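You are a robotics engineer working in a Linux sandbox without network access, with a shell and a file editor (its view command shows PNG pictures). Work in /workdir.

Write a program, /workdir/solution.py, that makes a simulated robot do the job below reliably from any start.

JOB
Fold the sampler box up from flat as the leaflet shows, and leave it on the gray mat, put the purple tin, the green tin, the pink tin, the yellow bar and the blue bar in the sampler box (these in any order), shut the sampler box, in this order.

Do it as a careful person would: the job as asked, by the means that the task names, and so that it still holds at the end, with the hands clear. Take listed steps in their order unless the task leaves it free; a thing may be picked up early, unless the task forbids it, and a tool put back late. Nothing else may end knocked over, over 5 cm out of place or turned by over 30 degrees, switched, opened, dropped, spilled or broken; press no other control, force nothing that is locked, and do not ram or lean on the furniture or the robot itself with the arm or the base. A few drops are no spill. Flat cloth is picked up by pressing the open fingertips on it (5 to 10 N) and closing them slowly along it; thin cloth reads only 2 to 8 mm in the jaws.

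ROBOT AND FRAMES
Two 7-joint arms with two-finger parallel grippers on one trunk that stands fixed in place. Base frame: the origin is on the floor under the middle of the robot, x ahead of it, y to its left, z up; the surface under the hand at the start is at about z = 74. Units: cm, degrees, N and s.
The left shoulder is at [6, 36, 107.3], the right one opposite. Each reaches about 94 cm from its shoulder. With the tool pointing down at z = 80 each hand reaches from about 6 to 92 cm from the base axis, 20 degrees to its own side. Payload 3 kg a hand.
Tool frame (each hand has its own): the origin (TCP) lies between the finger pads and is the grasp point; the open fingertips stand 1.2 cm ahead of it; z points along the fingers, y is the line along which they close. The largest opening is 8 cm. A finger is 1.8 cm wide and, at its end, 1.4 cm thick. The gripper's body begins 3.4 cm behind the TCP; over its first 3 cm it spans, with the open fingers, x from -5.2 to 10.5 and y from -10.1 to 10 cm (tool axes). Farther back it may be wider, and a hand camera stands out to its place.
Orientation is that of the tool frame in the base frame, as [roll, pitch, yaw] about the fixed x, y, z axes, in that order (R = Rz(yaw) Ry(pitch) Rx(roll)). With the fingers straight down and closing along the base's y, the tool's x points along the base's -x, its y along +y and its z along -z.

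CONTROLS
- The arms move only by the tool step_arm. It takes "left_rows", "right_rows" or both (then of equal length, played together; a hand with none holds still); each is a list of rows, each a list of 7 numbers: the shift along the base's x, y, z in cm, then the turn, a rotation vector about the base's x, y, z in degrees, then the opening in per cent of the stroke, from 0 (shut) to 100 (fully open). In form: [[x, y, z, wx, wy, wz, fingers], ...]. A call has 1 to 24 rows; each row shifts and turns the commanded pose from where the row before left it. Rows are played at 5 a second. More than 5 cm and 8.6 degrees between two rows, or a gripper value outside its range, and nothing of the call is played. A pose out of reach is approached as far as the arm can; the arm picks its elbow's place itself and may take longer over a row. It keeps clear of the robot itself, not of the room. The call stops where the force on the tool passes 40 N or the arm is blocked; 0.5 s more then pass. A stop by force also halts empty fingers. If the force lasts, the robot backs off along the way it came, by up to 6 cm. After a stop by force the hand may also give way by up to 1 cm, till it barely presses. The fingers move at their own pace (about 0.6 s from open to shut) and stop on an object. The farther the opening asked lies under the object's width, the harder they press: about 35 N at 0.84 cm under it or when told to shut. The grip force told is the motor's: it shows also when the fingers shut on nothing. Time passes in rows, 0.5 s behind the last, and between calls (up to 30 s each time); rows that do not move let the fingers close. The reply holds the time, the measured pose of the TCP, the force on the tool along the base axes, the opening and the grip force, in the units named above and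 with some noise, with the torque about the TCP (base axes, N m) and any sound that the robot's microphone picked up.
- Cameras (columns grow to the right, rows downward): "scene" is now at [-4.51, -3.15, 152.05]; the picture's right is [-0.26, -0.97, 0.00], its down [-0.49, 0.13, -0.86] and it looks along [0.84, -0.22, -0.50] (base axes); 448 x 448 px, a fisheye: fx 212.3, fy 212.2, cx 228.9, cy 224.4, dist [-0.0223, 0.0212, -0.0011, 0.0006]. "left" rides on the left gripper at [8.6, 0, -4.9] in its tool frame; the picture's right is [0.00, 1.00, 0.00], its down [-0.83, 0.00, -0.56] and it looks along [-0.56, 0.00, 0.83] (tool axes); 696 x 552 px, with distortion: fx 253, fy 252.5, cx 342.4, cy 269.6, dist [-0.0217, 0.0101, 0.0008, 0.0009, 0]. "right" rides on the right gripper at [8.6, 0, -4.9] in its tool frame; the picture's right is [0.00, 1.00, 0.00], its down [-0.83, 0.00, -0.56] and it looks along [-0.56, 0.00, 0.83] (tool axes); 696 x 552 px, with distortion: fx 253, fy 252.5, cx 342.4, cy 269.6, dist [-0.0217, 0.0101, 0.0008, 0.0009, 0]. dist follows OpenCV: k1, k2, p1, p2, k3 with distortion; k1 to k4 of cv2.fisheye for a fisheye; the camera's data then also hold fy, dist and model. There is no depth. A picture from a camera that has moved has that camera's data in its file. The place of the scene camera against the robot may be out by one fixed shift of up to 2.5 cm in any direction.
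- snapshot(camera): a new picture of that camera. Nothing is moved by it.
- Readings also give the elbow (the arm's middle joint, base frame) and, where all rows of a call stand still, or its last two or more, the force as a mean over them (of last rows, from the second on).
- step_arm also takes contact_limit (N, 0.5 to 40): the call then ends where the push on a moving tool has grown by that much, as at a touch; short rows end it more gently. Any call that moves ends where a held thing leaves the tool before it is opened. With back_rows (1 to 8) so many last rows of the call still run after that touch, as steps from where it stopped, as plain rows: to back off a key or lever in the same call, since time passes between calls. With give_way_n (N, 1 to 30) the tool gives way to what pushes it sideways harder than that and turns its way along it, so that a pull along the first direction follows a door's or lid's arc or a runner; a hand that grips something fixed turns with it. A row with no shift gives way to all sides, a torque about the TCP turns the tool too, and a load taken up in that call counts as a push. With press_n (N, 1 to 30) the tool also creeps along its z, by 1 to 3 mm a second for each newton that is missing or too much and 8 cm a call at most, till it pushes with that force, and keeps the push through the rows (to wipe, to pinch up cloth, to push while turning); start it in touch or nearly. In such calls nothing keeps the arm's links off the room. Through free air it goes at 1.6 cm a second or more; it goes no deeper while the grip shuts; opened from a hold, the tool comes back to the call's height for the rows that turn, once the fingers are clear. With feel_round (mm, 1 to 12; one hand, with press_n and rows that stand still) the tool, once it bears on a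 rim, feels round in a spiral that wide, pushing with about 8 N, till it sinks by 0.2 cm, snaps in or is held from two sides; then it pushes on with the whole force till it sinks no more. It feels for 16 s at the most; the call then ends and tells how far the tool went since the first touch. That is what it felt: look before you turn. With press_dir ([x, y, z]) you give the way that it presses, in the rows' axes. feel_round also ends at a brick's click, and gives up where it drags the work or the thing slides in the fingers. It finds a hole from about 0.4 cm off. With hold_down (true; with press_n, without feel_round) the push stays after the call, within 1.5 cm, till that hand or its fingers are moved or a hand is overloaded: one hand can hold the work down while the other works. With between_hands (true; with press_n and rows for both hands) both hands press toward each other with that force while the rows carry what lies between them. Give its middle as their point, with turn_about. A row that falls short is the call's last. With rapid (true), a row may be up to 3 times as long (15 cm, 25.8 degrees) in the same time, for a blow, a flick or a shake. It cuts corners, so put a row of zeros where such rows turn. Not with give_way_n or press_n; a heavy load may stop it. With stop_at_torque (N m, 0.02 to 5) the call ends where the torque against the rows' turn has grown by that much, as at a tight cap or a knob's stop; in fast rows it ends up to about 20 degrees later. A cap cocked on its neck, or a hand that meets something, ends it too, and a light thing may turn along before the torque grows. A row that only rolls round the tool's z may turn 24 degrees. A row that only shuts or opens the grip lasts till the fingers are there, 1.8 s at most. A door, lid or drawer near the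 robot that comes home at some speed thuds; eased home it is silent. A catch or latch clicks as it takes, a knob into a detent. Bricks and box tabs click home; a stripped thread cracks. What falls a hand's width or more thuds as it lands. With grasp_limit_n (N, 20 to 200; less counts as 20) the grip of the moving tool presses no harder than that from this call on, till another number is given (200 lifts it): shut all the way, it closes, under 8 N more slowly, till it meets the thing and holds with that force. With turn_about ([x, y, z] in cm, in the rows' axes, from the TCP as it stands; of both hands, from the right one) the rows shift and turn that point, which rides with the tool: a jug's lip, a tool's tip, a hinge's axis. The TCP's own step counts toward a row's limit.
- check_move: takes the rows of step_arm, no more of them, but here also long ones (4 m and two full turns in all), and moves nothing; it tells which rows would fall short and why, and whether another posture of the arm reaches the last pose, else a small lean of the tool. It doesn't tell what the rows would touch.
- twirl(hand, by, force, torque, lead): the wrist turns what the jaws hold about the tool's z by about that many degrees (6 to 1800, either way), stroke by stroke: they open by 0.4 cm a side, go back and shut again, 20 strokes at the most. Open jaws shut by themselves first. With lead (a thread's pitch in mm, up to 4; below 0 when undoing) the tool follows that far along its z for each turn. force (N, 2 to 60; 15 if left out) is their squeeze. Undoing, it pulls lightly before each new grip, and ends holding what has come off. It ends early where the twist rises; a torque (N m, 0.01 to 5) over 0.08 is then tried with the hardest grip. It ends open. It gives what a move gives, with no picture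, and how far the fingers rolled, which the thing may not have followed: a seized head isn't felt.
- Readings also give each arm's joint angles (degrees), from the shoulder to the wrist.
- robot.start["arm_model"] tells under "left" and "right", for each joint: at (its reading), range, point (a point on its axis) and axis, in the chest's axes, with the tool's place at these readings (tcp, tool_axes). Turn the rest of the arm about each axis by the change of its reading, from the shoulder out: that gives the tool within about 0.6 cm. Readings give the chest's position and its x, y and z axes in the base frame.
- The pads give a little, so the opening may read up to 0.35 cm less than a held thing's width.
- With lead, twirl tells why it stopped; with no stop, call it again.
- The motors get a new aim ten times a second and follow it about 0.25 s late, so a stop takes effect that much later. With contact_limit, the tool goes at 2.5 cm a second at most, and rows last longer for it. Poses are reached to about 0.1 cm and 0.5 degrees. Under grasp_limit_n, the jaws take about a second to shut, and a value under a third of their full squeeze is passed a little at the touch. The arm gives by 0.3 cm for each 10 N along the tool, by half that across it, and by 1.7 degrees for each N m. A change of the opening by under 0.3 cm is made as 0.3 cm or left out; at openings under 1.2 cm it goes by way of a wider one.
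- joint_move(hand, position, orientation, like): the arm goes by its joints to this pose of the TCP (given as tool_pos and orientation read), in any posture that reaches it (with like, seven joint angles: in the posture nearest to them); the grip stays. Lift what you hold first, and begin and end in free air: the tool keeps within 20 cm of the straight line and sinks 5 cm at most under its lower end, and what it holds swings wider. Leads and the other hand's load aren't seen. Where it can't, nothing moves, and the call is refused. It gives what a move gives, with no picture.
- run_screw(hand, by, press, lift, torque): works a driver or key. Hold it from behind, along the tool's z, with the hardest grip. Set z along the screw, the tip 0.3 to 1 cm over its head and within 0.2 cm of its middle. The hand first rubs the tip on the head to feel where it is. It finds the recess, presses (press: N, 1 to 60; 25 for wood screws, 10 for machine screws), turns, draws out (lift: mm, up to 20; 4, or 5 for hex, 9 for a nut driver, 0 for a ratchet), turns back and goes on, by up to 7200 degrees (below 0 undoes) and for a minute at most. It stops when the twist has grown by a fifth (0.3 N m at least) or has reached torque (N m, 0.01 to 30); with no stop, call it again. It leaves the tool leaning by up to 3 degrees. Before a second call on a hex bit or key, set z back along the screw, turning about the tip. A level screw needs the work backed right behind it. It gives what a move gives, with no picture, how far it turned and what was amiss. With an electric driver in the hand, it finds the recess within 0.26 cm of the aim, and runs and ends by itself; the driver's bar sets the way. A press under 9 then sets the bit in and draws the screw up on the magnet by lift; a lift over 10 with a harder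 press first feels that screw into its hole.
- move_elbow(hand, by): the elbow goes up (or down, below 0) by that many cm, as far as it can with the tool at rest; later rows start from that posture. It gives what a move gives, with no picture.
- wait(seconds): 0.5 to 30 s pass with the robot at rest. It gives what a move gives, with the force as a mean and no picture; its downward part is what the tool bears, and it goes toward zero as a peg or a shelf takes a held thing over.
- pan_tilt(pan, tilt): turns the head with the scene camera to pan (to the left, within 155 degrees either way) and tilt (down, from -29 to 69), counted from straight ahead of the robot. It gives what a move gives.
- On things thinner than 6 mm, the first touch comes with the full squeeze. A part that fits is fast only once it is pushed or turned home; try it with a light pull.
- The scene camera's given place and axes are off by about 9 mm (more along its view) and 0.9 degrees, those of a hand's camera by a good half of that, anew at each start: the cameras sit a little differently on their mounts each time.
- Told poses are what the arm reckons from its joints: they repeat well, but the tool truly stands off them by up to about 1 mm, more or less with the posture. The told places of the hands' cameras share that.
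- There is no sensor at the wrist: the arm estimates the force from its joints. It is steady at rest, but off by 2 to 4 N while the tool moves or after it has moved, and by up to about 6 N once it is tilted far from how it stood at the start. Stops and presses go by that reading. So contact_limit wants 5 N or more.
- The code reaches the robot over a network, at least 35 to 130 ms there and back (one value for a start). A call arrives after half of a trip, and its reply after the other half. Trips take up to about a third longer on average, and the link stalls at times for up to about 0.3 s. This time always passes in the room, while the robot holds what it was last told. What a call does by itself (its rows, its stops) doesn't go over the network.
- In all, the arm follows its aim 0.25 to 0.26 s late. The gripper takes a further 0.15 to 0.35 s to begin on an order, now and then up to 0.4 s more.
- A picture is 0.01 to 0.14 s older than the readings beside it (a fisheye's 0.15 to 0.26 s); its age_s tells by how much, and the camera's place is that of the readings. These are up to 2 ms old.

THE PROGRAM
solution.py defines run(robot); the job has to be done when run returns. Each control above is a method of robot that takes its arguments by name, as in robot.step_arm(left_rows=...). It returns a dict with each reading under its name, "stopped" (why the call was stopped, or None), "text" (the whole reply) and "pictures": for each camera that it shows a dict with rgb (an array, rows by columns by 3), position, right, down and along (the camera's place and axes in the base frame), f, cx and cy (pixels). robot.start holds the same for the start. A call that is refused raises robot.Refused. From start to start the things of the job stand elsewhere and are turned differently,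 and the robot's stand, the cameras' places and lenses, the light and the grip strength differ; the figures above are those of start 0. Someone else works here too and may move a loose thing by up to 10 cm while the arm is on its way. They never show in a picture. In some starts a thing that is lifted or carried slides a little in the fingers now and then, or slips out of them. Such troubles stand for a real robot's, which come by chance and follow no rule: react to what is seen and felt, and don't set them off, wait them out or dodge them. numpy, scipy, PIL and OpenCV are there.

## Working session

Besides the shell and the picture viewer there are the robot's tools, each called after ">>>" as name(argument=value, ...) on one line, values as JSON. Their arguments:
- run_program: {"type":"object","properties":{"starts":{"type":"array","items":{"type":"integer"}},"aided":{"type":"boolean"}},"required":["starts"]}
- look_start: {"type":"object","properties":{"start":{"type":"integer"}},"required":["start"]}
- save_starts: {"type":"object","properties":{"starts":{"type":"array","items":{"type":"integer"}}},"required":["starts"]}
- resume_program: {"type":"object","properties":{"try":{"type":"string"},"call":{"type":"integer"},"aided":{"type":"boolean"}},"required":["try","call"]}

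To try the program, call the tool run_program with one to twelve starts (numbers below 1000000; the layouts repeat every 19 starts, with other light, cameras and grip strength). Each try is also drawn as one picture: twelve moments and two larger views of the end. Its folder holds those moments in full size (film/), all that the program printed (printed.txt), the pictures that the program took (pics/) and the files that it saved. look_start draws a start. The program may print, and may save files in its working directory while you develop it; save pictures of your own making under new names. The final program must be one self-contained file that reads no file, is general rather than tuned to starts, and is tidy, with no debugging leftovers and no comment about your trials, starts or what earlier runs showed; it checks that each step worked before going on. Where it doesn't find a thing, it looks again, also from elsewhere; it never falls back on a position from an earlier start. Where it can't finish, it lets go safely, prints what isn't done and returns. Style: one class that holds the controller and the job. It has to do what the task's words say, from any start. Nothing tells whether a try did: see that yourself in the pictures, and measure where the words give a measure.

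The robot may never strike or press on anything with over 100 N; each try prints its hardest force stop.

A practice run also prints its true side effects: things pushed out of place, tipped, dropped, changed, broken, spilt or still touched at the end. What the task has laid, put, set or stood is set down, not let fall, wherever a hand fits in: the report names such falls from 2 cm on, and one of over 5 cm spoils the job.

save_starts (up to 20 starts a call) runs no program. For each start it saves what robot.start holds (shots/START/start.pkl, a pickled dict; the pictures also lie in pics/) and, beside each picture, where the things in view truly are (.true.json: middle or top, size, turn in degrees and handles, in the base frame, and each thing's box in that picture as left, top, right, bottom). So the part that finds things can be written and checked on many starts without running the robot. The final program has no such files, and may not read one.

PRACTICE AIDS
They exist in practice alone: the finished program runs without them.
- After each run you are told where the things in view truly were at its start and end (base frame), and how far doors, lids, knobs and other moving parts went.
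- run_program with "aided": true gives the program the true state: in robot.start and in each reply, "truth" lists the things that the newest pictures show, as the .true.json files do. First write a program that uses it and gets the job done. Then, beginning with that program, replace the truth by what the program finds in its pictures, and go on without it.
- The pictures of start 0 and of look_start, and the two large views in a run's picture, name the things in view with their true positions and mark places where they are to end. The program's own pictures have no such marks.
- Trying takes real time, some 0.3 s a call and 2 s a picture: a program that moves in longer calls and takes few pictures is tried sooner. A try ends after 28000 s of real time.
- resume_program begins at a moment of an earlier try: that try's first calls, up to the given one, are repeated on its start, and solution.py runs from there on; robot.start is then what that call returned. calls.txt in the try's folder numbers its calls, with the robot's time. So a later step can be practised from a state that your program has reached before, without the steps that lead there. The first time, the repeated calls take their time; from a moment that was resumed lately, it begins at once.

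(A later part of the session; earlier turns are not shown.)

```bash
cd /workdir && ls && cat job.py && cat dev.py
```

```text
__pycache__
dev.py
job.py
kin.py
lib.py
pics
runs
shots
solution.py
stages.py
start0
summ.py
summ2.py
viz.py
import numpy as np
from scipy.spatial.transform import Rotation as Rot

HANDS = ('left', 'right')
UP = np.array([0.0, 0.0, 1.0])
TABLE = 74.0
WRIST_MID = {'left': 5.0, 'right': 75.0}
TIP, FINGER = 1.2, 1.4


def turn(axis, degrees):
    return Rot.from_rotvec(np.radians(degrees) * np.asarray(axis, float)).as_matrix()


def heading(degrees):
    return np.array([np.cos(np.radians(degrees)), np.sin(np.radians(degrees)), 0.0])


def sin(degrees):
    return np.sin(np.radians(degrees))


def cos(degrees):
    return np.cos(np.radians(degrees))


def wrap(degrees, about=0.0):
    return (degrees - about + 180.0) % 360.0 - 180.0 + about


class Job:
    def __init__(self, robot):
        self.robot = robot
        self.now = robot.start
        self.jaw = {h: 8.0 for h in HANDS}
        self.aim = {}
        self.origin = np.zeros(3)
        self.axes = np.eye(3)

    # ---------------------------------------------------------------- motion
    def pose(self, hand):
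        return (np.array(self.now[hand + '_tool_pos'], float),
                Rot.from_euler('xyz', self.now[hand + '_orientation'], degrees=True).as_matrix())

    def rows(self, hand, path, onward=False):
        def split(R):
            yaw = wrap(np.degrees(np.arctan2(-R[0, 1], R[1, 1])), WRIST_MID[hand])
            return yaw, turn(UP, -yaw) @ R
        p, R = self.aim[hand] if onward and hand in self.aim else self.pose(hand)
        rows = []
        for stop in path:
            p1, R1 = stop.get('p', p), stop.get('R', R)
            p1 = p1 + stop.get('by', 0.0)
            g0, g1 = self.jaw[hand], stop.get('gap', self.jaw[hand])
            (y0, L0), (y1, L1) = split(R), split(R1)
            tilt = Rot.from_matrix(L1 @ L0.T).as_rotvec()
            angle = np.hypot(y1 - y0, np.degrees(np.linalg.norm(tilt)))
            n = int(np.ceil(max(np.linalg.norm(p1 - p) / stop.get('step', 4.0), angle / 8.0, stop.get('rows', 1)) - 1e-6))
            for i in range(1, n + 1):
                Ri = turn(UP, y0 + (y1 - y0) * i / n) @ Rot.from_rotvec(tilt * i / n).as_matrix() @ L0
                gap = g0 + (g1 - g0) * i / n if stop.get('ramp') else g1
                rows.append([*((p1 - p) / n), *Rot.from_matrix(Ri @ R.T).as_rotvec(degrees=True), gap / 8 * 100])
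                R = Ri
            p, self.jaw[hand] = p1, g1
        self.aim[hand] = p, R
        return rows

    def move(self, left=None, right=None, onward=False, **options):
        plans = {h: self.rows(h, path, onward) for h, path in zip(HANDS, (left, right)) if path}
        n = max(map(len, plans.values()))
        for rows in plans.values():
            rows += [[0.0] * 6 + rows[-1][6:]] * (n - len(rows))
        for i in range(0, n, 24):
            self.play({h + '_rows': np.array(rows[i:i + 24], float).tolist() for h, rows in plans.items()}, options)
            if self.now['stopped'] or 'out of reach' in self.now['text']:
                self.aim = {}
                return False
        return True

    def play(self, rows, options):
        self.now = self.robot.step_arm(**rows, **options)

    def go(self, hand, path, **options):
        return self.move(**{hand: path}, **options)

    def wait(self, seconds):
        self.now = self.robot.wait(seconds=seconds)

    def at(self, point, facing, lean=(0, 0), back=None, **more):
        """A stop with the fingertips at a point of the box's frame."""
        R = turn([-lean[1], lean[0], 0], 1.0) @ turn(UP, facing) @ np.diag([1.0, -1.0, -1.0])
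        p = np.asarray(point, float) - TIP * R[:, 2]
        if back is not None:
            p = p - R[:, 1] * np.sign(R[:, 1] @ back[0]) * back[1]
        return dict(p=self.origin + self.axes @ p, R=self.axes @ R, **more)

    def local(self, hand):
        p, R = self.pose(hand)
        return self.axes.T @ (p + TIP * R[:, 2] - self.origin)

    def press(self, hand, force, rows=4):
        return self.go(hand, [dict(rows=rows)], press_n=force, press_dir=[0, 0, -1], hold_down=True)
import numpy as np
from job import *
SH={'back wall':'BW','left back ear':'LBE','left side':'LS','lid':'LID','left lid wing':'LW','right back ear':'RBE','front wall':'FW','wall top':'WT','left front ear':'LFE','inner wall':'IW','right lid wing':'RW','right side':'RS','right front ear':'RFE','lid flap':'FL'}
def hand_boxes(g):
    return [((-.9,g/2,-.7),(.9,g/2+1.4,1.2)),((-.9,-g/2-1.4,-.7),(.9,-g/2,1.2)),((-1,g/2,-3.4),(1,g/2+2.7,-.7)),((-1,-g/2-2.7,-3.4),(1,-g/2,-.7)),
      ((-2.2,-10.3,-10.5),(2.2,10.3,-3.4)),((-5.2,-1.6,-8.2),(-2,1.6,-4.7)),((2,-2.2,-8.4),(10.7,2.2,-4.6)),((-4.2,-4.2,-30),(4.2,4.2,-10.5))]
def cloud(g):
    P=[]
    for a,b in hand_boxes(g):
        ax=[np.linspace(a[i],b[i],max(2,int((b[i]-a[i])/1.2)+1)) for i in range(3)]
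        Q=np.stack(np.meshgrid(*ax),-1).reshape(-1,3); P.append(Q[(np.isclose(Q,a)|np.isclose(Q,b)).any(1)])
    return np.vstack(P)
CL={}
def clear(pa,Ra,ga,pb,Rb,gb):
    k=round(ga); P=CL.setdefault(k,None)
    if P is None: P=CL[k]=cloud(k)
    Q=(P@Ra.T+pa-pb)@Rb
    return min(np.linalg.norm(np.maximum(0,np.maximum(np.array(a)-Q,Q-np.array(b))),axis=1).min() for a,b in hand_boxes(gb))
class DevMixin:
    quiet=False
    def init_dev(s):
        s.T={}; s.seen=[]; s.upd(s.robot.start); s.ncall=0
        for h in HANDS: s.jaw[h]=min(8.0,round(s.now[h+'_finger_gap'],1))
    def upd(s,r):
        if r.get('truth'): s.seen=[t['name'] for t in r['truth']]
        for t in r.get('truth',[]): s.T[t['name']]=t
    def setbox(s):
        b=s.T['sampler box']; s.origin=np.array([b['centre'][0],b['centre'][1],74.0]); s.axes=turn(UP,b['yaw'])
    def play(s,rows,options):
        S={h:list(s.pose(h))+[s.now[h+'_finger_gap']] for h in HANDS}; m=99
        if np.linalg.norm(S['left'][0]-S['right'][0])<60:
          for i in range(len(next(iter(rows.values())))):
            for h in HANDS:
                if h+'_rows' in rows:
                    r=rows[h+'_rows'][i]; S[h]=[S[h][0]+r[:3],turn(r[3:6],1)@S[h][1],r[6]*.08]
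            if np.linalg.norm(S['left'][0]-S['right'][0])<28: m=min(m,clear(*S['left'],*S['right']))
        if m<1.0: print('  !! hand clearance %.1f'%m)
        super().play(rows,options); s.upd(s.now)
        if s.now['stopped']: print('  STOP',s.now['stopped'])
        for l in s.now['text'].split('\n'):
            if 'sound' in l or 'hear' in l or 'click' in l: print('  SOUND',l)
            elif 'short' in l or 'reach' in l or 'robot' in l: print('  NOTE',l[:260])
    def wait(s,t):
        super().wait(t); s.upd(s.now)
    def snap(s,c):
        r=s.robot.snapshot(camera=c); s.upd(r); return r['pictures'][c]
    def st(s,tag='',only=None,hands=HANDS):
        b=s.T['sampler box']; d=s.axes.T@(np.array(b['centre'])-s.origin)
        a=' '.join(f"{SH[n[12:]]}={s.T[n]['now']:.0f}"+('' if n in s.seen else '?') for n in sorted(s.T if only else s.seen) if n[12:] in SH and (SH[n[12:]] in only if only else abs(s.T[n]['now'])>1.5))
        f=lambda h:h[0].upper()+' '+' '.join(f'{v:.1f}' for v in s.local(h))+' F '+' '.join(f'{v:.0f}' for v in s.axes.T@np.array(s.now[h+'_contact_force']))+' g%.1f'%s.now[h+'_finger_gap']
        print(f"{tag} t={s.now['clock']:.0f} box {d[0]:.1f} {d[1]:.1f} {d[2]:.1f} y{wrap(b['yaw'],180):.0f} t{b['tilt']}|",' | '.join(f(h) for h in hands),'|',a)
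```

```bash
cd /workdir && cat stages.py && cat solution.py
```

```text
from dev import *
class D(DevMixin,Job):
    def drag(s,to):
        s.go('left',[s.at((0,-2,8),0),s.at((0,-2,1.2),0,step=2),s.at((0,-2,.5),0,step=.4)])
        for i in range(4):
            b=s.T['sampler box']; d=np.r_[np.array(to)-np.array(b['centre'][:2]),0]; dy=wrap(180-b['yaw'])
            if np.linalg.norm(d)<0.4 and abs(dy)<1.1: break
            p,R=s.pose('left')
            s.go('left',[dict(rows=2),dict(by=d,R=turn(UP,dy)@R,step=1.0,rows=int(max(3,abs(dy)/2.5)))],press_n=8,press_dir=[0,0,-1]); s.st('drag',hands=['left'])
        s.go('left',[dict(by=UP*3,step=1.5)]); s.setbox()
    def lift(s,hand,H,u,L,facing,arc):
        at=lambda r,z,**k: s.at(H+u*r+UP*z,facing,back=(-u,FINGER),**k)
        s.setbox()
        s.go(hand,[at(L+.7,7,gap=0),at(L+.7,2,step=2.5),at(L+.7,.6,step=.7)]); s.st('pre')
        start=[at(L+.6,.12,step=.25),at(L+.1,.12,step=.25),at(L-.6,.12,step=.35)]
        s.go(hand,start+[at(L*cos(a)-.6,.12+L*sin(a),step=k) for a,k in((10,.33),(20,.5),(29,.5))]+[at(L+.6,L*sin(29),step=.9),at(L+.6,.6,step=1)]); s.st('one',hands=[hand])
        s.go(hand,start+[at(r,z,step=.55) for r,z in arc],contact_limit=14); s.st('two',hands=[hand])
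    def fold(s,hand,hinge,out,L,facing,end,hold,lean=0):
        u=heading(out); H=np.array([*hinge,0.0])
        s.lift(hand,H,u,L,facing,[(L*cos(a)-.5,L*sin(a)-.4) for a in (20,32,44,56,68)])
        arc=lambda a,r=L-1.1,**k: s.at(H+u*(r*cos(a)+.15*sin(a))+UP*(.17+r*sin(a)-.15*cos(a)),facing,u[:2]*lean*np.clip((a-84)/50,0,1),back=(-u,FINGER),**k)
        s.go(hand,[arc(a) for a in np.linspace(84,end-12,6)]+[arc(end,step=.25)]); s.st('end',hands=[hand])
        s.wait(hold); s.st('hold',hands=[hand])
        s.go(hand,[arc(a) for a in np.linspace(end-18,70,5)]+[dict(by=UP*5)]); s.st('rel',hands=[hand])
    def pin(s,hand,y,**other):
        s.move(**{hand:[s.at((0,y,9),0,gap=8),s.at((0,y,1.4),0,step=2.5),s.at((0,y,.6),0,step=.5)]},**other)
        s.press(hand,26)
    def sides(s):
        s.pin('left',-11.5,right=[s.at((16.5,5.5,10),90,gap=0)])
        s.fold('right',(9.13,5.5),0,5.27,90,146,5)
        s.go('left',[dict(by=UP*9,step=2)]); s.setbox()
        s.move(left=[s.at((-16.5,-5.5,10),-90,gap=0)],right=[s.at((0,14,10),0,gap=8)])
        s.pin('right',11.5)
        s.fold('left',(-9.13,-5.5),180,5.27,-90,146,5)
        s.go('right',[dict(by=UP*9,step=2)]); s.setbox(); s.snap('scene'); s.st('sides')
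    def clamp(s,hand,side):
        e=1 if hand=='right' else -1
        at=lambda x,z,**k: s.at((side*x,e*5,z),90*e,(0,20*e),**k)
        s.go(hand,[at(9.7,8,gap=4),at(9.7,3,step=1.7)])
        s.go(hand,[at(9.5,3,gap=0,rows=5),at(9.3,3,rows=2)],grasp_limit_n=20); s.st('clamp',hands=[hand]); s.setbox()
    def unclamp(s,hand):
        s.go(hand,[dict(gap=3,rows=4),dict(by=UP*5.5,step=2)])
    def ear(s,hand,side):
        e=1 if hand=='right' else -1; g=5.0
        at=lambda x,y,z=3.2,**k: s.at((side*x,e*y,z),90*e,(0,12*e),**k)
        arc=lambda a,z=3.2,**k: at(9.13-3.9*sin(a)+.7+g/2,7.27+3.9*cos(a),z,**k)
        s.go(hand,[arc(-38,8,gap=g),arc(-38,step=1.7)]+[arc(a) for a in range(-20,121,14)]); s.st('swept',hands=[hand])
        s.go(hand,[at(9.13-3.4+.7+g/2,3.9,rows=2),at(9.25-.33,3.9,gap=.65,ramp=True,rows=6),dict(rows=5)]); s.st('pinch',hands=[hand])
        s.go(hand,[at(9.13-3.4+.7+g/2,3.9,gap=g,ramp=True,rows=4),arc(120),arc(100),arc(80),arc(65),arc(65,8.5,step=2)]); s.st('ear',hands=[hand])
    def ears(s):
        for side in (1,-1):
            s.move(left=[s.at((side*12,-10,10),-90,(0,-12),gap=5)],right=[s.at((side*10,6,10),90,(0,20),gap=4)])
            s.clamp('right',side); s.ear('left',side); s.unclamp('right')
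            s.go('right',[s.at((side*12,10,9),90,(0,12),gap=5)])
            s.clamp('left',side); s.ear('right',side); s.unclamp('left')
        s.snap('scene'); s.snap('left'); s.snap('right'); s.st('ears')
    def front(s):
        s.setbox()
        s.move(left=[dict(by=UP*3),s.at((5,-21,10),0,gap=0)],right=[dict(by=UP*3),s.at((0,7.2,10),90,gap=0),s.at((0,7.2,2.2),90,step=2),s.at((0,7.2,1.3),90,step=.4)])
        s.press('right',20); s.st('palm'); s.setbox()
        u=heading(-90)
        s.lift('left',np.array([5,-13.1,0]),u,5.7,0,[(10.55*cos(a)-5.54,10.55*sin(a)-.6) for a in (15,30,45,60)])
        at=lambda y,z,g,lean=0,**k: s.at((5,-7.56-y,z),0,(0,-lean),back=(-u,FINGER+g/2),gap=g,ramp=True,**k)
        for w in [at(2.5,8.7,0,step=.7),at(-.5,8.8,3,5,step=.9),at(-3,8.6,6,10,step=.9),at(-4.5,7.5,7,10,step=.7),at(-5.2,5.7,7,10,step=.6),at(-5.0,4.4,6,10,step=.5)]:
            s.go('left',[w]); s.st('f',hands=['left'],only=('FW','WT','IW','LFE','RFE','LS','RS'))
        s.snap('right'); s.snap('left')
    def lidhold(s,x,y,**other):
        at=lambda z,**k: s.at((x,y+.74,z+.52),90,(0,-35),**k)
        s.move(left=[at(9,gap=8),at(1.4,step=2.5),at(.6,step=.5)],**other)
        s.press('left',26)
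    def lidparts(s):
        s.setbox()
        s.lidhold(-1.7,15,right=[s.at((15.2,23.3,10),90,gap=0)])
        s.fold('right',(8.72,23.3),0,4.4,90,176,2)
        s.go('left',[dict(by=UP*3,step=1.5)]); s.setbox()
        s.go('right',[dict(by=UP*2),s.at((-15.2,25,11),90),s.at((-15.2,23.3,9),90)])
        at=lambda x,y,z,**k: s.at((x,y+.74,z+.52),90,(0,-35),**k)
        s.go('left',[at(1.7,15,1.4),at(1.7,15,.6,step=.5)]); s.press('left',26)
        s.fold('right',(-8.72,23.3),180,4.4,90,176,2)
        s.go('left',[dict(by=UP*3,step=1.5)]); s.setbox()
        s.go('right',[dict(by=UP*2),s.at((0,33.5,11),90),s.at((5.5,33.5,9),0)])
        s.go('left',[at(-2,16,1.4),at(-2,16,.6,step=.5)]); s.press('left',26)
        s.fold('right',(5.5,27.06),90,4.4,0,176,10,lean=30)
        s.go('left',[dict(by=UP*9,step=2)]); s.snap('left'); s.snap('right'); s.st('lidparts')
    def roll(s,t,z=1.5,**k):
        return s.at((0,-7.7+.4*cos(t)-z*sin(t),.4*sin(t)+z*cos(t)),0,(0,-t),**k)
    def under(s,b,over=2.5,lean=45,**k):
        edge=np.array([7.56+19.6*cos(b)+.15*sin(b),.17+19.6*sin(b)-.15*cos(b)])
        a=max(b,90-lean); c=edge-over*np.array([cos(a),sin(a)])+.9*np.array([cos(lean),-sin(lean)])
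        return s.at((0,*c),90,(0,lean),**k)
    def items(s):
        plan=[('yellow bar',(5.1,-1.7),0),('blue bar',(-5.1,-1.7),0),('purple tin',(0,-1.2),0),('green tin',(3.3,3.8),-90),('pink tin',(-3.3,3.8),-90)]
        for name,(x,y),facing in plan:
            t=s.T[name]; w=3.6 if 'bar' in name else 4.2
            c=s.axes.T@(np.array(t['centre'])-s.origin)
            f=wrap(2*(t['yaw']-np.degrees(np.arctan2(s.axes[1,0],s.axes[0,0]))+(0 if t['size'][0]>t['size'][1] else 90)))/2 if 'bar' in name else facing
            print(name,t['size'],t['yaw'],f)
            s.go('left',[s.at((c[0],c[1],9),f,gap=w+2.4),s.at((c[0],c[1],c[2]-.2),f,step=2.5)])
            s.go('left',[dict(gap=0,rows=7)],grasp_limit_n=20); print('gap',s.now['left_finger_gap'])
            y0=1.6 if x==0 else y
            s.go('left',[s.at((c[0],c[1],8),f,step=3),s.at((x,y0,8),facing),s.at((x,y0,1.5),facing,step=2.2),s.at((x,y,1.2),facing,step=1)])
            s.st('down',hands=['left'],only=('BW',))
            s.go('left',[dict(gap=w+.7,rows=4),dict(by=UP*8,step=2.5)]); s.snap('scene'); s.snap('left'); s.setbox()
    def shut(s):
        O=('BW','LID','FL','LW','RW','LBE','RBE')
        def st(t): s.st(t,only=O)
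        at=lambda z,**k: s.at((0,-7.7,z),-90,(0,-35),**k)
        s.move(left=[at(10,gap=8),at(6.6,step=2),at(5.8,step=.4)],right=[s.under(30,-1,gap=2),s.under(33)])
        s.press('left',18); st('hold')
        s.go('right',[s.under(b,2.3) for b in np.linspace(40,96,10)]); st('up')
        def on(lam,sl=12.0,**k):
            e=90+lam; lean=np.clip(45*(180-e)/70,0,45); h=.125+.9*abs(cos(e-lean))
            return s.at((0,7.56+sl*cos(e)+h*sin(e),5.42+sl*sin(e)-h*cos(e)),90,(0,lean),**k)
        for lam in (20,35,50,60):
            s.go('right',[on(lam,step=1.2)],onward=True); st(lam)
        s.go('left',[dict(by=s.axes@[0,-2,3],step=1.5),s.at((0,-20,12),-90,(0,-20))]); st('off')
        for lam in (68,74,80,85,89):
            ok=s.go('right',[on(lam,step=.6)],onward=True,contact_limit=15); st(lam)
            if not ok: return
        s.go('right',[dict(rows=10)],press_n=20,press_dir=[0,0,-1]); st('press')
        s.go('right',[dict(by=UP*10,step=1.5)]); s.snap('scene'); s.snap('right'); st('free'); s.wait(10); s.snap('right'); st('later')
    def raise_back(s):
        s.setbox()
        s.move(left=[dict(by=UP*2),s.roll(0,9,gap=4),s.roll(0,step=2)],right=[dict(by=UP*3),s.at((0,30,9),90,(0,20),gap=2),s.at((0,31.5,5),90,(0,45))])
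        s.go('left',[dict(gap=0,rows=7)],grasp_limit_n=25)
        s.go('left',[s.roll(t) for t in (4,8,12,16)])
        s.go('right',[s.under(23,over=2.5,step=1.5)])
        s.go('left',[s.roll(t) for t in (12,8,4,0)]); s.press('left',15)
        s.go('right',[s.under(x,over=2.5-.7*x/90) for x in np.linspace(28,98,14)]); s.st('back',hands=['right'],only=('BW','LID','FL'))
        s.go('right',[s.under(x) for x in np.linspace(90,34,7)]+[dict(by=s.axes@[0,3,-1])])
        s.go('left',[dict(gap=4,rows=4),dict(by=UP*9,step=2)]); s.snap('left'); s.snap('scene'); s.setbox()
    def on(s,lam,sl=12.0,X=2,**k):
        e=90+lam; lean=np.clip(45*(190-e)/80,0,45); h=.125+.9*abs(cos(e-lean))
        return s.at((X,7.56+sl*cos(e)+h*sin(e),5.42+sl*sin(e)-h*cos(e)),90,(0,lean),**k)
    def straddle(s,lam,o=1.5,slack=.1,**k):
        t=90-lam+np.degrees(np.arctan(o/8)); a=np.array([-sin(t),-cos(t)]); c=np.array([-cos(t),sin(t)])
        n=np.array([cos(lam),sin(lam)]); C=np.array([7.56,5.42])+.125*n
        return s.at((0,*(C+o*a+(4-.125-slack)*c)),0,(0,t),gap=8,ramp=True,**k)
    def shut(s):
        O=('BW','LID','FL','LW','RW')
        def st(t): s.st(t,only=O)
        at=lambda y,z,**k: s.at((0,y,z),-90,(0,-35),**k)
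        corner=lambda y,z,**k: at(y-.74,z-.52,**k)
        s.move(left=[at(-7.7,10,gap=8),at(-7.7,6.6,step=2),at(-7.7,5.8,step=.4)],right=[s.under(26,-1,gap=0),s.under(29)])
        s.press('left',18); st('hold')
        s.go('right',[s.under(b,2.3) for b in np.linspace(36,96,10)]+[s.on(l,X=0) for l in (20,28,36,44)]); st(44)
        p=s.at((0,7.56-12*sin(46)+.125*cos(46),5.42+12*cos(46)+.125*sin(46)),0,(0,44))
        s.go('right',[p,s.straddle(48,step=.9)]); st('straddle')
        s.go('right',[s.straddle(l) for l in (52,56)]); st(56)
        s.go('left',[dict(by=UP*1.3,step=.7),corner(-11,8.4,step=1.5)]); st('off')
        s.go('right',[s.straddle(l) for l in (60,64,68)]); s.snap('left'); st(68)
        s.go('left',[corner(-9.0,8.4,step=1),corner(-7.6,7.8,step=.6),corner(-6.3,7.5,step=.5)]); s.snap('left'); st('in')
        s.move(right=[s.straddle(l,rows=2) for l in (72,77)],left=[corner(-6.3,7.0,rows=2),corner(-6.5,6.9,rows=2)]); st(77)
        s.go('left',[corner(-12,9,step=1.5)]); s.snap('left'); st('off')
        for lam in (82,87,91,93,95):
            ok=s.go('right',[s.straddle(lam,step=.3)],onward=True,contact_limit=18); st(lam)
            if s.T['sampler box lid']['now']>90 or not ok: break
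        s.wait(5); s.snap('left'); st('held')
        s.go('right',[dict(by=s.axes@[0,.6,1.5],step=.5),dict(by=UP*10)]); s.snap('scene'); s.snap('right'); st('free'); s.wait(20); s.snap('right'); st('later')
import sys
sys.path.insert(0,'/workdir')
from stages import *
def run(robot):
    s=D(robot); s.init_dev(); s.snap('scene'); s.snap('left'); s.snap('right'); s.setbox()
    u=heading(90); H=np.array([5.5,27.06,0])
    arc=lambda a,r=3.3,**k: s.at(H+u*(r*cos(a)+.15*sin(a))+UP*(.17+r*sin(a)-.15*cos(a)),0,u[:2]*30*np.clip((a-84)/50,0,1),back=(-u,FINGER),**k)
    O=('BW','LID','FL','LW','RW')
    def st(t): s.st(t,only=O)
    s.go('right',[arc(a) for a in np.linspace(84,120,5)]); st('end')
    s.go('right',[arc(a) for a in np.linspace(105,50,5)]+[dict(by=UP*5)]); st('rel')
    s.go('left',[dict(by=UP*9,step=2)])
    s.raise_back()
    s.shut()
```

```bash
cd /workdir && ls pics | tail -40; ls runs | tail -12; ls runs/041_start8 runs/041_start8/pics; cat runs/041_start8/printed.txt; tail -45 runs/041_start8/calls.txt | cut -c1-160; cat viz.py
```

```text
bl018.png
bl020.png
bl022.png
leaf002.png
leaf004.png
leaf006.png
leaf009.png
leaf011.png
leaf013.png
leaf015.png
s.png
sheet.png
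030_start8
031_start8
032_start8
033_start8
034_start8
035_start8
036_start8
037_start8
038_start8
039_start8
040_start8
041_start8
runs/041_start8:
calls.txt
film
film.png
pics
printed.txt
solution.py

runs/041_start8/pics:
210_scene.json
210_scene.png
211_left.json
211_left.png
212_right.json
212_right.png
226_left.json
226_left.png
227_scene.json
227_scene.png
235_left.json
235_left.png
238_left.json
238_left.png
241_left.json
241_left.png
244_left.json
244_left.png
246_scene.json
246_scene.png
247_right.json
247_right.png
250_right.json
250_right.png
end t=324 box 0.0 0.0 0.2 y182 t0| L -1.9 16.8 0.8 F 1 -4 26 g8.0 | R 5.5 26.8 2.5 F 2 3 1 g0.0 | BW=-0 LW=97 LID=0 FL=122 RW=97
rel t=327 box 0.0 0.0 0.2 y182 t0| L -1.9 16.8 0.8 F 0 -4 25 g8.0 | R 5.5 30.6 7.6 F 0 1 -1 g0.0 | BW=-0 LW=97 LID=0 FL=61 RW=97
back t=345 box -0.1 0.0 0.2 y182 t1| R 0.1 5.9 17.2 F 2 3 2 g2.0 | BW=90 LID=10 FL=61
hold t=356 box -0.0 -0.1 0.2 y182 t0| L -0.0 -7.6 5.5 F 1 -2 18 g8.0 | R 0.1 23.7 7.1 F 2 1 0 g0.0 | BW=31? LW=97 LID=-0 FL=61 RW=97
44 t=359 box -0.0 -0.1 0.2 y182 t0| L -0.1 -7.6 5.5 F 1 -1 18 g8.0 | R -0.1 -0.5 14.3 F 1 3 3 g0.0 | BW=31? LW=97 LID=43 FL=61 RW=97
  STOP stopped in row 23 (right hand): the force on the tool passed its limit at 49 N (the readings are from after the stop); the commanded pose is now the measured one
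straddle t=365 box -0.2 -0.1 0.2 y182 t0| L -0.2 -7.7 5.5 F -2 0 -0 g8.0 | R -0.1 2.3 10.4 F 1 1 4 g6.7 | BW=88 LW=96 LID=69 FL=-36 RW=96
  STOP stopped in row 2 (right hand): the force on the tool passed its limit at 46 N (the readings are from after the stop); the commanded pose is now the measured one
56 t=366 box -0.4 1.9 0.2 y182 t0| L -0.2 -7.7 5.5 F -1 0 -1 g8.0 | R -0.3 3.4 9.3 F 2 1 6 g7.7 | BW=88 LW=96? LID=92 FL=-36 RW=96?
off t=368 box -0.4 1.9 0.2 y182 t0| L 0.1 -11.7 7.9 F -2 2 -1 g8.0 | R -0.3 3.4 9.3 F 2 2 11 g7.5 | BW=89 LW=96? LID=91 FL=-13 RW=96?
  STOP stopped in row 3 (right hand): the force on the tool passed its limit at 50 N (the readings are from after the stop); the commanded pose is now the measured one
68 t=369 box -0.6 2.3 0.2 y182 t0| L 0.1 -11.7 7.9 F -1 1 -0 g8.0 | R -0.5 3.4 8.9 F 1 2 5 g7.6 | BW=90 LW=95 LID=90 FL=-14 RW=95
in t=371 box -0.6 2.3 0.2 y182 t0| L -0.1 -7.0 7.0 F -2 2 -1 g8.0 | R -0.4 3.4 8.9 F 1 2 9 g7.5 | BW=90 LW=95 LID=89 FL=-9 RW=95
  STOP stopped in row 3 (right hand): the force on the tool passed its limit at 43 N (the readings are from after the stop); the commanded pose is now the measured one
77 t=372 box -0.6 2.8 0.2 y182 t0| L -0.0 -7.1 6.5 F -3 1 -2 g8.0 | R -0.5 3.2 8.1 F 2 0 11 g8.0 | BW=88 LW=95 LID=91 FL=-2 RW=95
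off t=374 box -0.6 2.8 0.2 y182 t0| L 0.0 -12.6 8.5 F -4 3 -1 g8.0 | R -0.5 3.2 8.0 F 1 2 8 g7.6 | BW=90 LW=95 LID=89 FL=-2 RW=95
  STOP stopped in row 6 (right hand): the force on the tool changed by as much as was asked; the commanded pose now lies on the row's line, as far along as the tool got
82 t=376 box -0.6 3.1 0.2 y182 t0| L 0.0 -12.7 8.6 F -4 3 -0 g8.0 | R -0.5 3.3 7.6 F 3 1 8 g8.0 | BW=88 LW=95 LID=92 FL=-9 RW=95
held t=381 box -0.6 3.1 0.2 y182 t0| L 0.0 -12.6 8.5 F -4 3 -0 g8.0 | R -0.6 3.3 7.7 F 1 -0 7 g8.0 | BW=88 LW=95 LID=92 FL=-9 RW=95
free t=383 box -0.5 3.1 0.2 y182 t0| L 0.0 -12.6 8.5 F -5 3 -1 g8.0 | R -0.4 3.9 19.0 F 1 1 -1 g8.0 | BW=82 LW=95 LID=56 FL=-7 RW=95
later t=404 box -0.5 3.1 0.2 y182 t0| L 0.0 -12.6 8.5 F -4 3 -1 g8.0 | R -0.4 3.9 18.9 F 2 1 -0 g8.0 | BW=82 LW=95 LID=56 FL=-7 RW=95
155 306.3 s step_arm
156 310.3 s step_arm
157 311.5 s step_arm
158 312.9 s step_arm
159 314.5 s step_arm
160 318.5 s step_arm
161 322.3 s step_arm
162 322.3 s snapshot
163 322.4 s snapshot
164 322.6 s snapshot
165 324.2 s step_arm
166 326.6 s step_arm
167 328.2 s step_arm
168 332.4 s step_arm
169 336.0 s step_arm
170 337.4 s step_arm
171 339.1 s step_arm
172 340.6 s step_arm
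173 342.0 s step_arm
174 345.4 s step_arm
175 347.6 s step_arm
176 350.4 s step_arm
177 350.5 s snapshot
178 350.6 s snapshot
179 354.6 s step_arm
180 355.9 s step_arm
181 359.3 s step_arm
182 364.8 s step_arm
183 366.0 s step_arm
184 367.6 s step_arm
185 368.7 s step_arm
186 368.8 s snapshot
187 371.0 s step_arm
188 371.1 s snapshot
189 372.4 s step_arm
190 373.8 s step_arm
191 373.8 s snapshot
192 375.7 s step_arm
193 381.3 s wait
194 381.4 s snapshot
195 383.4 s step_arm
196 383.5 s snapshot
197 383.6 s snapshot
198 404.2 s wait
199 404.3 s snapshot
import numpy as np, cv2, json
def load(p):
    c=json.load(open(p[:-4]+'.json')); c['rgb']=cv2.imread(p)[:,:,::-1].copy()
    for k in('position','right','down','along'): c[k]=np.array(c[k],float)
    return c
def project(c,P):
    P=np.asarray(P,float); d=P-c['position']; x=d@c['right']; y=d@c['down']; z=d@c['along']
    k=c['dist']
    if c['model']=='fisheye':
        r=np.hypot(x,y); t=np.arctan2(r,z); td=t*(1+k[0]*t**2+k[1]*t**4+k[2]*t**6+k[3]*t**8); s=td/np.maximum(r,1e-9)
        return np.stack([c['cx']+c['f']*x*s,c['cy']+c['fy']*y*s],-1)
    z=np.maximum(z,1e-3); x=x/z; y=y/z; r2=np.minimum(x*x+y*y,6); q=1+k[0]*r2+k[1]*r2*r2+k[4]*r2**3
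    xd=x*q+2*k[2]*x*y+k[3]*(r2+2*x*x); yd=y*q+k[2]*(r2+2*y*y)+2*k[3]*x*y
    return np.stack([c['cx']+c['f']*xd,c['cy']+c['fy']*yd],-1)
def rect(c,o,ex,ey,xr,yr,ppc):
    xs=np.arange(xr[0],xr[1],1/ppc); ys=np.arange(yr[0],yr[1],1/ppc)
    X,Y=np.meshgrid(xs,ys); P=np.asarray(o)+X[...,None]*np.asarray(ex)+Y[...,None]*np.asarray(ey)
    uv=project(c,P).astype(np.float32)
    return cv2.remap(c['rgb'],uv[...,0],uv[...,1],cv2.INTER_CUBIC)
def save(p,im): cv2.imwrite(p,np.ascontiguousarray(im[:,:,::-1]))
def sheet(paths,out,cols=2,scale=1.0,crop=None):
    ims=[]
    for p in paths:
        im=cv2.imread(p)
        if crop: im=im[crop[1]:crop[3],crop[0]:crop[2]]
        im=cv2.resize(im,None,fx=scale,fy=scale,interpolation=cv2.INTER_CUBIC if scale>1 else cv2.INTER_AREA)
        cv2.putText(im,p.split('/')[-1][:-4],(3,14),0,0.5,(0,255,255),1); ims.append(im)
    h=max(i.shape[0] for i in ims); w=max(i.shape[1] for i in ims)
    ims=[cv2.copyMakeBorder(i,0,h-i.shape[0],0,w-i.shape[1],0) for i in ims]
    while len(ims)%cols: ims.append(np.zeros_like(ims[0]))
    cv2.imwrite(out,np.vstack([np.hstack(ims[i:i+cols]) for i in range(0,len(ims),cols)]))
```

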